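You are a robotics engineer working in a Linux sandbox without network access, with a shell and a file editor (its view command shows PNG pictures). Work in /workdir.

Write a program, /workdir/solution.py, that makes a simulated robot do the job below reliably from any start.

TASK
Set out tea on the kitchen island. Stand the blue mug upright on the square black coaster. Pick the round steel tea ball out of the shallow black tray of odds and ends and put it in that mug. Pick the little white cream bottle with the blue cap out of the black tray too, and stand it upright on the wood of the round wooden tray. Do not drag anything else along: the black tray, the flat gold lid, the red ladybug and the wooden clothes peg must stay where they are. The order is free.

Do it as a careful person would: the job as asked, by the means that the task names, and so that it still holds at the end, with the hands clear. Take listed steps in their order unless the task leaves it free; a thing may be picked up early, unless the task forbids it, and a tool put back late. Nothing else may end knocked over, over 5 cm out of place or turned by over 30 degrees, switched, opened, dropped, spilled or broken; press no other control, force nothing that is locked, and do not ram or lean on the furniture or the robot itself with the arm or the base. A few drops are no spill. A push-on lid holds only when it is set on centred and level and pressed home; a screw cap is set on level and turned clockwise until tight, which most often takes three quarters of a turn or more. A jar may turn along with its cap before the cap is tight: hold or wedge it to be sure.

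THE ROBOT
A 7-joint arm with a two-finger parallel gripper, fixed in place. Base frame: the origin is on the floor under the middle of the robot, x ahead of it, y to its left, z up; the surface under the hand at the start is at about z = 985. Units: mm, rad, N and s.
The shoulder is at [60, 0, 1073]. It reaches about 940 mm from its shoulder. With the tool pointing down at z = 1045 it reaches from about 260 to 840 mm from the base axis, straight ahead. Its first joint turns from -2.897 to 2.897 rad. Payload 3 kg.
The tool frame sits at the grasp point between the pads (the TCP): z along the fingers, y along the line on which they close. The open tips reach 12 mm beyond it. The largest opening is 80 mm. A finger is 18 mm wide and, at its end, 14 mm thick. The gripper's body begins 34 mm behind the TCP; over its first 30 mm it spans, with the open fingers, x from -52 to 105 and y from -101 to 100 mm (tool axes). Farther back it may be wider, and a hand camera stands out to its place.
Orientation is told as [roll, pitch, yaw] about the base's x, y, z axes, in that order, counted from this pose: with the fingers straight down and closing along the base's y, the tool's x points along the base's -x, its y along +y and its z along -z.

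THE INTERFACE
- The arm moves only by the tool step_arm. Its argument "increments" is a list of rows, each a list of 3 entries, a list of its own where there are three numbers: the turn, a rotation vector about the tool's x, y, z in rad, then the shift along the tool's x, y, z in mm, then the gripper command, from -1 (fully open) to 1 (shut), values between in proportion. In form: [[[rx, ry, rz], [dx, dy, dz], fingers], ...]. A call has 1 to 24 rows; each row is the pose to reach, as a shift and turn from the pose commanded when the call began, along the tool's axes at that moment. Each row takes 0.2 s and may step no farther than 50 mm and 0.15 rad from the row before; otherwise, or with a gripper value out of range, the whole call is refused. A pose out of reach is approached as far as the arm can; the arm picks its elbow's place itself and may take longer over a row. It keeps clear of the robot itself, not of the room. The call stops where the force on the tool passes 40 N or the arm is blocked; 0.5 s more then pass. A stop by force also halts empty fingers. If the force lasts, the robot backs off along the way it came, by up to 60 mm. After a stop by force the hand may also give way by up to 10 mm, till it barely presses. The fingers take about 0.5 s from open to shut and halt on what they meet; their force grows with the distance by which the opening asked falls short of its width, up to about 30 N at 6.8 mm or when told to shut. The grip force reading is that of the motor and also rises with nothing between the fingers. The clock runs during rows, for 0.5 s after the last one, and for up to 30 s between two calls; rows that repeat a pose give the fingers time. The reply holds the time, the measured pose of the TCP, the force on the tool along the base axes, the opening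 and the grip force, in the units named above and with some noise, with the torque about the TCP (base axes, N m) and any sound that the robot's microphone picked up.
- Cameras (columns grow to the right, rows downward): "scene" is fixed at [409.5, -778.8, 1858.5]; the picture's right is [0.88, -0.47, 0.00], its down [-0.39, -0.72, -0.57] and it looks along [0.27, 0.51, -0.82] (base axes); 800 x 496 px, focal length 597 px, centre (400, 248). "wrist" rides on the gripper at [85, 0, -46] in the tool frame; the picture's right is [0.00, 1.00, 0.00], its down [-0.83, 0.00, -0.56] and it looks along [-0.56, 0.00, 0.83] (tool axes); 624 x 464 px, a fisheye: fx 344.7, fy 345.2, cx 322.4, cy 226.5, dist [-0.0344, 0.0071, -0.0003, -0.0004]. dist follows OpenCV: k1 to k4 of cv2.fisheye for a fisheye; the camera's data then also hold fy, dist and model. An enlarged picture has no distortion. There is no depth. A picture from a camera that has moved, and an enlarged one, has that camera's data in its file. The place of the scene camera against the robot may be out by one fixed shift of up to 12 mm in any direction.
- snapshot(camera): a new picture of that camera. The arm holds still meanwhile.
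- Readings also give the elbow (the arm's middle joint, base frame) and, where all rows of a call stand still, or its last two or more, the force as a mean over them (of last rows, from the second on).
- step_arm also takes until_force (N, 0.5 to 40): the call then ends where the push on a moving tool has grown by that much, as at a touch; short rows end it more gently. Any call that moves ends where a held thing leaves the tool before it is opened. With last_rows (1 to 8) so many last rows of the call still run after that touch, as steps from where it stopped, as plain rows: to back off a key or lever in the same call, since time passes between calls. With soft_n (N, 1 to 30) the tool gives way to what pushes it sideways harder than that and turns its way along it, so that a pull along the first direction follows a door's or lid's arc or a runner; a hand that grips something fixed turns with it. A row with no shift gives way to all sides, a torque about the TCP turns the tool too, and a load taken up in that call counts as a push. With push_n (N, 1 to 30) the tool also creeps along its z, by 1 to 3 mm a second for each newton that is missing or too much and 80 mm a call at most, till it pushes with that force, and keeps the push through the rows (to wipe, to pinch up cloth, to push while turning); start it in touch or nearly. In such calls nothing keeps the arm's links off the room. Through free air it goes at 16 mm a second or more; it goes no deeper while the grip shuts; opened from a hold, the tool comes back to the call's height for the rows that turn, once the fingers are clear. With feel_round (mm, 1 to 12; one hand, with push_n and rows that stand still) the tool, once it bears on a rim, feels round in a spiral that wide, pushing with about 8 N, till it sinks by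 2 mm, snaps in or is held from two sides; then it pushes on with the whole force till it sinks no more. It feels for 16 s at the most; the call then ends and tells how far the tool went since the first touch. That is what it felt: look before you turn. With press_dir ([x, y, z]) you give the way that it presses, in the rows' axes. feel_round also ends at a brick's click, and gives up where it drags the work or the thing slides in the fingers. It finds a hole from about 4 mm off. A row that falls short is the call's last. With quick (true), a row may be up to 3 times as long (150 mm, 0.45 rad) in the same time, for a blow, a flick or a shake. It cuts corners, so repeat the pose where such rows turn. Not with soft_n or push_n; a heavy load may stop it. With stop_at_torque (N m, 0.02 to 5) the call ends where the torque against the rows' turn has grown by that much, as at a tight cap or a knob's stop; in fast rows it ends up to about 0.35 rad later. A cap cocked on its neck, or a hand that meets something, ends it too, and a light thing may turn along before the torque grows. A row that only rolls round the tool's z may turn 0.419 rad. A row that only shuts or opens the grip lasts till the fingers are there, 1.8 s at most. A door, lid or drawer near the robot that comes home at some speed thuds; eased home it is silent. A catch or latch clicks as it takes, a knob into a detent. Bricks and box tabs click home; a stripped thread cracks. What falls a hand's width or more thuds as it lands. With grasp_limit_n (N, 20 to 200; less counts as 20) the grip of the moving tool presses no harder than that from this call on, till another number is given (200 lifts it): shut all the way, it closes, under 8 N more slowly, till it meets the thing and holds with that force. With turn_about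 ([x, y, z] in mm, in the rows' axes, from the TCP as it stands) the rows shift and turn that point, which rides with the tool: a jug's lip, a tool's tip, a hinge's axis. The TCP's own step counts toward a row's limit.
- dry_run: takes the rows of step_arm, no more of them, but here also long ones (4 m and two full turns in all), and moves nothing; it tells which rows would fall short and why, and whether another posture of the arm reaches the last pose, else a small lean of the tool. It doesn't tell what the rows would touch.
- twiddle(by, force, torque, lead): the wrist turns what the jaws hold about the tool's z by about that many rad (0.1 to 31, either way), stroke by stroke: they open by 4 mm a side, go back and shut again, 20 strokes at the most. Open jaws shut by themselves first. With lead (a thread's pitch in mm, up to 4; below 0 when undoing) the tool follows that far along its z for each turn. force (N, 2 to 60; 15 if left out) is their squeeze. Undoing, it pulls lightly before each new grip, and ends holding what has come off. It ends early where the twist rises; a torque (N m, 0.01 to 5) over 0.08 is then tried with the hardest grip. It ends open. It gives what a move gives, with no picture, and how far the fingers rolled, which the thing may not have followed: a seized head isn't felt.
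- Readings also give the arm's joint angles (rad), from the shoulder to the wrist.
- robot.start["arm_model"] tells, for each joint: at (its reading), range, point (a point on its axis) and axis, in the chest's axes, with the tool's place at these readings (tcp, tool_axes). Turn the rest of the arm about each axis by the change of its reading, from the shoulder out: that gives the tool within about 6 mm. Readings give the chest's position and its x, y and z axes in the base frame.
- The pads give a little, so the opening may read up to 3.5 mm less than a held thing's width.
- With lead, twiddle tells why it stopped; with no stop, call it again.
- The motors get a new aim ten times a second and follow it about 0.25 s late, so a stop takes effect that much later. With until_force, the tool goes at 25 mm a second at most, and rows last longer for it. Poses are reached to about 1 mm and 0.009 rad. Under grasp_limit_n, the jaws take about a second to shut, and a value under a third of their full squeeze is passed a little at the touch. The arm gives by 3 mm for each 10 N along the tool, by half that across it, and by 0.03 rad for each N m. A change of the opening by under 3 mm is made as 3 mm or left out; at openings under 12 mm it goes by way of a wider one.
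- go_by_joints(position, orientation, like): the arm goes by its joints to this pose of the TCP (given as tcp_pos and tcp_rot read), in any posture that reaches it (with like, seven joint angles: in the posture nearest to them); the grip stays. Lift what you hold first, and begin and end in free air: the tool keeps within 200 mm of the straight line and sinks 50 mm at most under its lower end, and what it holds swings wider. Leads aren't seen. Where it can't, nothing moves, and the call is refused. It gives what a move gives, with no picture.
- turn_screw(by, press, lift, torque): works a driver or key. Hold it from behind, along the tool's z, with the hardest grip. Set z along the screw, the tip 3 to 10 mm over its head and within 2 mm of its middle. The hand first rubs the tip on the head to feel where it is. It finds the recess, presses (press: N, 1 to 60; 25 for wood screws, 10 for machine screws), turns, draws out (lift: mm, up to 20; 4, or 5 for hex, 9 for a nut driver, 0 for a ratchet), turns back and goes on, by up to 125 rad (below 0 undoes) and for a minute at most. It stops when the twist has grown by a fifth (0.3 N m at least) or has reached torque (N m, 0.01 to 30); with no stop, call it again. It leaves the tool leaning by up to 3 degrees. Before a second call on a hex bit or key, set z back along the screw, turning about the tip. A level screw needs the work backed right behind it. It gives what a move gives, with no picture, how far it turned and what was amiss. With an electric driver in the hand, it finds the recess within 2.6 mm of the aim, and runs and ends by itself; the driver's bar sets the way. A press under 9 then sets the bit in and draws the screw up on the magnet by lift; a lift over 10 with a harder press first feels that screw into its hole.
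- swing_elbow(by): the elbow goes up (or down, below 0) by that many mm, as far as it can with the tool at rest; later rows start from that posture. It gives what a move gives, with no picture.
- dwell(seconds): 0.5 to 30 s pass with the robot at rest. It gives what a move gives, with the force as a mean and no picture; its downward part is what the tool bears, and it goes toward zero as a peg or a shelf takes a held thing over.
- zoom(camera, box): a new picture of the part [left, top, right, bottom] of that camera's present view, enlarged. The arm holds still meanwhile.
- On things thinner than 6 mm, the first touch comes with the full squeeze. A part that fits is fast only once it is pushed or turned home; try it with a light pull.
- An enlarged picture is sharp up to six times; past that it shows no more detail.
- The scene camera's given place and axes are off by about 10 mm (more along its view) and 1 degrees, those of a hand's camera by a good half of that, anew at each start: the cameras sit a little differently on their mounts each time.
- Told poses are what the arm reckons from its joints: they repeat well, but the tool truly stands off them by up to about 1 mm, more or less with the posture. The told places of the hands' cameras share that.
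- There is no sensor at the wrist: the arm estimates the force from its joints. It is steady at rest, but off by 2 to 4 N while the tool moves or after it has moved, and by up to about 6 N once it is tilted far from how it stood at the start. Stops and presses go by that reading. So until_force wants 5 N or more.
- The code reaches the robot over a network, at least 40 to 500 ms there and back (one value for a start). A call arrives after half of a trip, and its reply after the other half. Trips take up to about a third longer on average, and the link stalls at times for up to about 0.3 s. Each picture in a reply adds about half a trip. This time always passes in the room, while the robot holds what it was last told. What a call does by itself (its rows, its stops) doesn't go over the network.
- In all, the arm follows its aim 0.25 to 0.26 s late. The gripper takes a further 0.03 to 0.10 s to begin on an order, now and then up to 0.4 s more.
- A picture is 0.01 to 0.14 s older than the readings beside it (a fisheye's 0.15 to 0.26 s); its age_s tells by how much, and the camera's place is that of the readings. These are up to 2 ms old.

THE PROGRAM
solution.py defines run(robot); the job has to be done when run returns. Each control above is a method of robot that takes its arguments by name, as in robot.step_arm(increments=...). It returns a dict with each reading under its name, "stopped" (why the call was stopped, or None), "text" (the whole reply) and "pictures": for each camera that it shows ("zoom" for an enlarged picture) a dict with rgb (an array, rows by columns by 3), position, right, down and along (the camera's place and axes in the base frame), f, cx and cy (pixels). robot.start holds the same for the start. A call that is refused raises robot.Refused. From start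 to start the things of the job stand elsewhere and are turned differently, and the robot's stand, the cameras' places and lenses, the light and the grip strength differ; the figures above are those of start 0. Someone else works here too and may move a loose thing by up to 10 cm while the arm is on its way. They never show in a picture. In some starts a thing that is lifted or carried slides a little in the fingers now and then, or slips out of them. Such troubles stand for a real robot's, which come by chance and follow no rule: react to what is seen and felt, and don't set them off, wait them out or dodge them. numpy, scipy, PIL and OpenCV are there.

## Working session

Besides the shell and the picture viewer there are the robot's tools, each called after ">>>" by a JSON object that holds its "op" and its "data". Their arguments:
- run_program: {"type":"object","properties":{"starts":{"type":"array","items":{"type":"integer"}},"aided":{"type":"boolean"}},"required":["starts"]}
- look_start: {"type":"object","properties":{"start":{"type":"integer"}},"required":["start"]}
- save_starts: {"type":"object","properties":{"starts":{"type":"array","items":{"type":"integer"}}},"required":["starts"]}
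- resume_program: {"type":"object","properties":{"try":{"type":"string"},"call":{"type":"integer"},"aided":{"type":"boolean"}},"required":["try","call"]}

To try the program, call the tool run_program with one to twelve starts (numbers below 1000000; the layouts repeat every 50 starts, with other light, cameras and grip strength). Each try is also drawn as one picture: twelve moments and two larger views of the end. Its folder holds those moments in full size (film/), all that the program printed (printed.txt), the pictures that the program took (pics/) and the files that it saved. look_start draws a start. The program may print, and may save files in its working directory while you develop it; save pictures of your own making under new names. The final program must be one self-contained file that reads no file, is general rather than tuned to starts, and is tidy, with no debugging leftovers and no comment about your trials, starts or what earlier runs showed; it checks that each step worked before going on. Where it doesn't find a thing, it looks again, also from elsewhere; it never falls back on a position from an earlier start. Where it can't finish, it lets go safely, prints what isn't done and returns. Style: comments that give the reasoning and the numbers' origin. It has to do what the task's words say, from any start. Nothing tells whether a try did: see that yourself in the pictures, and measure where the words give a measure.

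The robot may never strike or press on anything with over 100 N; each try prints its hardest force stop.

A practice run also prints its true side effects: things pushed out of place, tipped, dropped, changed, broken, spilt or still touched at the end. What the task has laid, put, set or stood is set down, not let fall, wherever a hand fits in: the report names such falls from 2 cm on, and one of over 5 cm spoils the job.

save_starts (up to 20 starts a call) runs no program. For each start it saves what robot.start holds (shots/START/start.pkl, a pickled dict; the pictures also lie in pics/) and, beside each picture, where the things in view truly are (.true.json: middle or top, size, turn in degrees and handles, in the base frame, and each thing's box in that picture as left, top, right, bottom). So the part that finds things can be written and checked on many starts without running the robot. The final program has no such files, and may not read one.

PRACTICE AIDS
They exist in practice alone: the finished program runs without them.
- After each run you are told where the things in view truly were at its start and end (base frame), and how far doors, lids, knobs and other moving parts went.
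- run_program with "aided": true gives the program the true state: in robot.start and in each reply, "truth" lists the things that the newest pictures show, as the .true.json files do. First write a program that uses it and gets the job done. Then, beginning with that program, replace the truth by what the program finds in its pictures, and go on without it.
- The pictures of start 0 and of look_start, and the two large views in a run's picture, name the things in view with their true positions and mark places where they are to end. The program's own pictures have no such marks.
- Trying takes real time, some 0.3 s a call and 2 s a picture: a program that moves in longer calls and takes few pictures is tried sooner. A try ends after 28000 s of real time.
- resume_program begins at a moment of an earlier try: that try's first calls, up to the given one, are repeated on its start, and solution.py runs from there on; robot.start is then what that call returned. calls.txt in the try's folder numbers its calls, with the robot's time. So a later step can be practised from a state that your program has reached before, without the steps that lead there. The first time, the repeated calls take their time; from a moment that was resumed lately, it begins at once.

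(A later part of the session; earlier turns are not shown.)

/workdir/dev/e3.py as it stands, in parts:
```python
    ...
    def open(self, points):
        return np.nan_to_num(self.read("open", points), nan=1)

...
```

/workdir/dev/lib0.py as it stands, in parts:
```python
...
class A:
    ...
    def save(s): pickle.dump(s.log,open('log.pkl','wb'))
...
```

```bash
cd /workdir; cmp solution.py dev/solution_v11.py && echo same; wc -l solution.py; ls runs | grep ^053; ls runs/053_start883 runs/053_start883/pics | tail -30; for s in 859 850 865 883; do echo == $s; cat runs/053_start$s/printed.txt; done
```

```text
same
1382 solution.py
053_start850
053_start856
053_start859
053_start865
053_start870
053_start874
053_start878
053_start883
053_start890
053_start895
103_wrist.json
103_wrist.png
109_wrist.json
109_wrist.png
119_wrist.json
119_wrist.png
121_wrist.json
121_wrist.png
124_wrist.json
124_wrist.png
128_wrist.json
128_wrist.png
130_wrist.json
130_wrist.png
132_wrist.json
132_wrist.png
134_wrist.json
134_wrist.png
144_wrist.json
144_wrist.png
147_wrist.json
147_wrist.png
149_wrist.json
149_wrist.png
151_wrist.json
151_wrist.png
153_wrist.json
153_wrist.png
155_wrist.json
155_wrist.png
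== 859
Trouble: the arm was stopped: stopped in row 5: the held thing left the tool; the commanded pose is now the measured one
Trouble: the arm was stopped: stopped in row 7: the held thing left the tool; the commanded pose is now the measured one
Trouble: the arm was stopped: stopped in row 6: the held thing left the tool; the commanded pose is now the measured one
Tea is set out.
== 850
Trouble: the ball is no longer where it was
Trouble: the arm was stopped: stopped in row 1: the held thing left the tool; the commanded pose is now the measured one
Tea is set out.
== 865
Surveying again: not to be seen: coaster, wood
Trouble: the arm was stopped: stopped in row 6: the held thing left the tool; the commanded pose is now the measured one
Tea is set out.
== 883
Trouble: the bottle has slid in the fingers
Trouble: the mug has slid in the fingers
Tea is set out.
```

```bash
cd /workdir; ls runs/053_start883; ls runs/053_start883/film; cat runs/053_start883/calls.txt | tail -70 | cut -c1-160
python3 - <<'E'
from PIL import Image, ImageDraw
import glob,os
fs=sorted(glob.glob('runs/053_start883/pics/*wrist.png'))[-15:]
W,H=416,309
im=Image.new('RGB',(W*4,H*4))
for i,f in enumerate(fs):
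    p=Image.open(f).convert('RGB').resize((W,H)); ImageDraw.Draw(p).text((4,4),os.path.basename(f),fill=(255,0,0))
    im.paste(p,((i%4)*W,(i//4)*H))
im.save('dev/m883.png')
E
```

```text
calls.txt
film
film.png
pics
printed.txt
solution.py
00_0s.png
01_19s.png
02_55s.png
03_73s.png
04_93s.png
05_108s.png
06_137s.png
07_153s.png
08_185s.png
09_209s.png
10_250s.png
11_279s.png
61 156.6 s snapshot
62 159.4 s step_arm
63 160.8 s step_arm
64 162.4 s step_arm
65 163.7 s step_arm
66 169.4 s step_arm
67 171.6 s step_arm
68 171.8 s snapshot
69 175.3 s step_arm
70 175.6 s snapshot
71 179.1 s step_arm
72 179.2 s snapshot
73 185.5 s step_arm
74 188.5 s step_arm
75 188.6 s snapshot
76 193.5 s step_arm
77 194.9 s step_arm
78 195.1 s snapshot
79 196.5 s step_arm
80 196.6 s snapshot
81 198.5 s step_arm
82 198.7 s snapshot
83 200.8 s step_arm
84 201.9 s step_arm
85 203.5 s step_arm
86 204.8 s step_arm
87 206.2 s step_arm
88 206.4 s snapshot
89 208.7 s step_arm
90 209.7 s step_arm
91 211.4 s step_arm
92 212.8 s step_arm
93 214.5 s step_arm
94 216.0 s step_arm
95 221.7 s step_arm
96 221.8 s snapshot
97 224.7 s step_arm
98 224.8 s snapshot
99 231.0 s step_arm
100 232.0 s step_arm
101 232.2 s snapshot
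102 237.0 s step_arm
103 238.5 s step_arm
104 238.7 s snapshot
105 240.1 s step_arm
106 240.2 s snapshot
107 241.9 s step_arm
108 242.1 s snapshot
109 243.5 s step_arm
110 243.7 s snapshot
111 246.3 s step_arm
112 249.4 s step_arm
113 250.5 s step_arm
114 252.0 s step_arm
115 253.6 s step_arm
116 255.3 s step_arm
117 261.0 s step_arm
118 262.7 s step_arm
119 262.8 s snapshot
120 264.8 s step_arm
121 265.0 s snapshot
122 267.6 s step_arm
123 267.8 s snapshot
124 270.2 s step_arm
125 270.4 s snapshot
126 272.4 s step_arm
127 272.6 s snapshot
128 274.6 s step_arm
129 274.7 s snapshot
130 278.7 s step_arm
```

View /workdir/dev/m883.png

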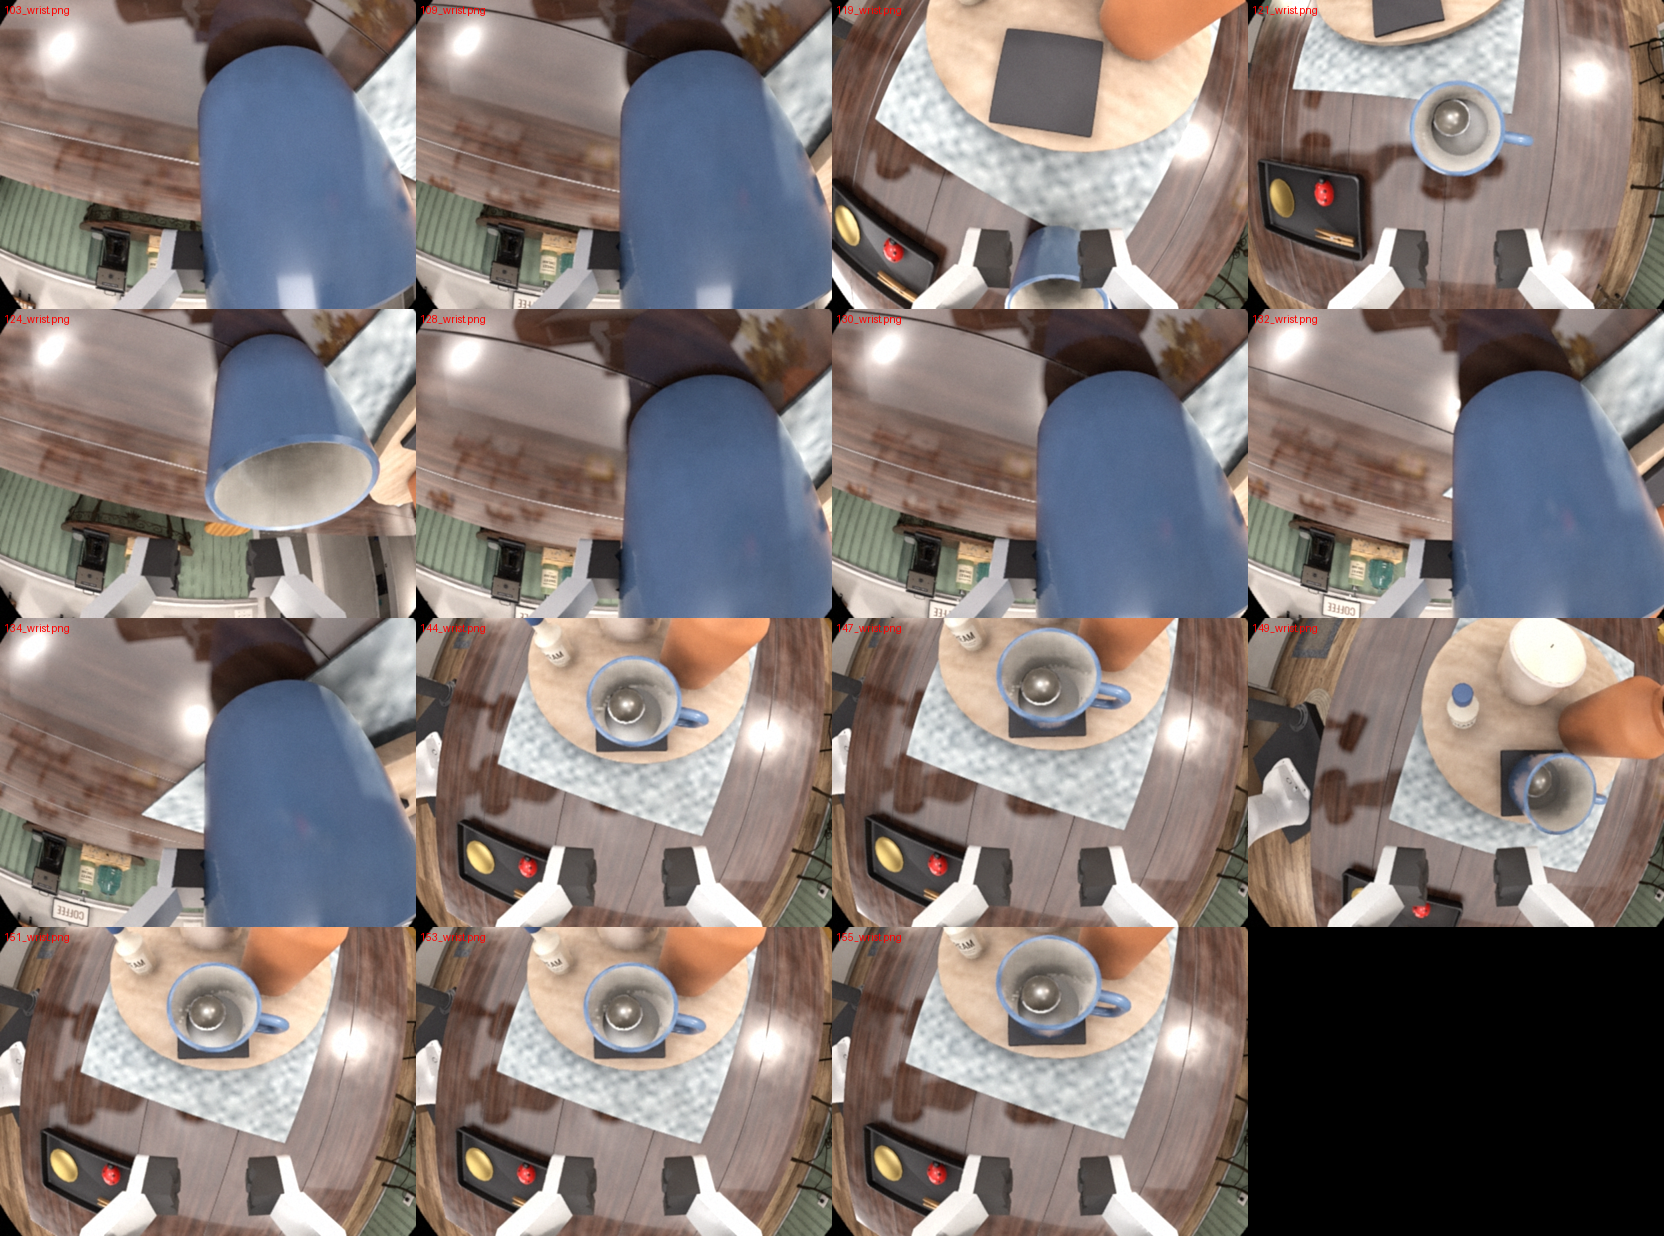

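```bash
cd /workdir; for s in 859 850 865; do echo == $s; ls runs/053_start$s/pics/*.png | xargs -n1 basename | tr '\n' ' '; echo; done
python3 - <<'E'
from PIL import Image, ImageDraw
import glob,os
for s in (859,850,865):
    fs=sorted(glob.glob(f'runs/053_start{s}/pics/*wrist.png'))
    W,H=234,174
    n=8
    rows=(len(fs)+n-1)//n
    im=Image.new('RGB',(W*n,H*rows))
    for i,f in enumerate(fs):
        p=Image.open(f).convert('RGB').resize((W,H)); ImageDraw.Draw(p).text((4,4),os.path.basename(f)[:3],fill=(255,0,0))
        im.paste(p,((i%n)*W,(i//n)*H))
    im.save(f'dev/m{s}.png'); print(s,im.size)
E
```

```text
== 859
000_scene.png 000_wrist.png 003_wrist.png 006_wrist.png 008_wrist.png 011_wrist.png 014_wrist.png 016_wrist.png 021_wrist.png 024_wrist.png 026_wrist.png 030_wrist.png 039_wrist.png 042_wrist.png 047_wrist.png 053_wrist.png 056_wrist.png 061_wrist.png 075_wrist.png 077_wrist.png 080_wrist.png 084_wrist.png 094_wrist.png 096_wrist.png 098_wrist.png 102_wrist.png 108_wrist.png 119_wrist.png 121_wrist.png 123_wrist.png 127_wrist.png 131_wrist.png 133_wrist.png 135_wrist.png 137_wrist.png 139_wrist.png 141_wrist.png 143_wrist.png 146_wrist.png 148_wrist.png 150_wrist.png 152_wrist.png 161_wrist.png 163_wrist.png 167_wrist.png 169_wrist.png 171_wrist.png 173_wrist.png 
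== 850
000_scene.png 000_wrist.png 004_wrist.png 007_wrist.png 009_wrist.png 012_wrist.png 016_wrist.png 019_wrist.png 023_wrist.png 026_wrist.png 028_wrist.png 032_wrist.png 037_wrist.png 049_wrist.png 052_wrist.png 054_wrist.png 058_wrist.png 063_wrist.png 065_wrist.png 068_wrist.png 078_wrist.png 080_wrist.png 082_wrist.png 085_wrist.png 091_wrist.png 099_wrist.png 101_wrist.png 103_wrist.png 107_wrist.png 111_wrist.png 113_wrist.png 115_wrist.png 117_wrist.png 119_wrist.png 121_wrist.png 123_wrist.png 125_wrist.png 136_wrist.png 138_wrist.png 140_wrist.png 142_wrist.png 144_wrist.png 147_wrist.png 
== 865
000_scene.png 000_wrist.png 003_wrist.png 006_wrist.png 008_wrist.png 011_wrist.png 015_wrist.png 021_wrist.png 024_wrist.png 028_wrist.png 029_scene.png 032_wrist.png 037_wrist.png 040_wrist.png 042_wrist.png 046_wrist.png 048_wrist.png 052_wrist.png 055_wrist.png 057_wrist.png 061_wrist.png 066_wrist.png 077_wrist.png 079_wrist.png 081_wrist.png 085_wrist.png 095_wrist.png 097_wrist.png 100_wrist.png 102_wrist.png 106_wrist.png 109_wrist.png 111_wrist.png 113_wrist.png 115_wrist.png 118_wrist.png 128_wrist.png 132_wrist.png 135_wrist.png 137_wrist.png 142_wrist.png 144_wrist.png 147_wrist.png 151_wrist.png 153_wrist.png 155_wrist.png 159_wrist.png 164_wrist.png 172_wrist.png 174_wrist.png 176_wrist.png 
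859 (1872, 1044)
850 (1872, 1044)
865 (1872, 1218)
```

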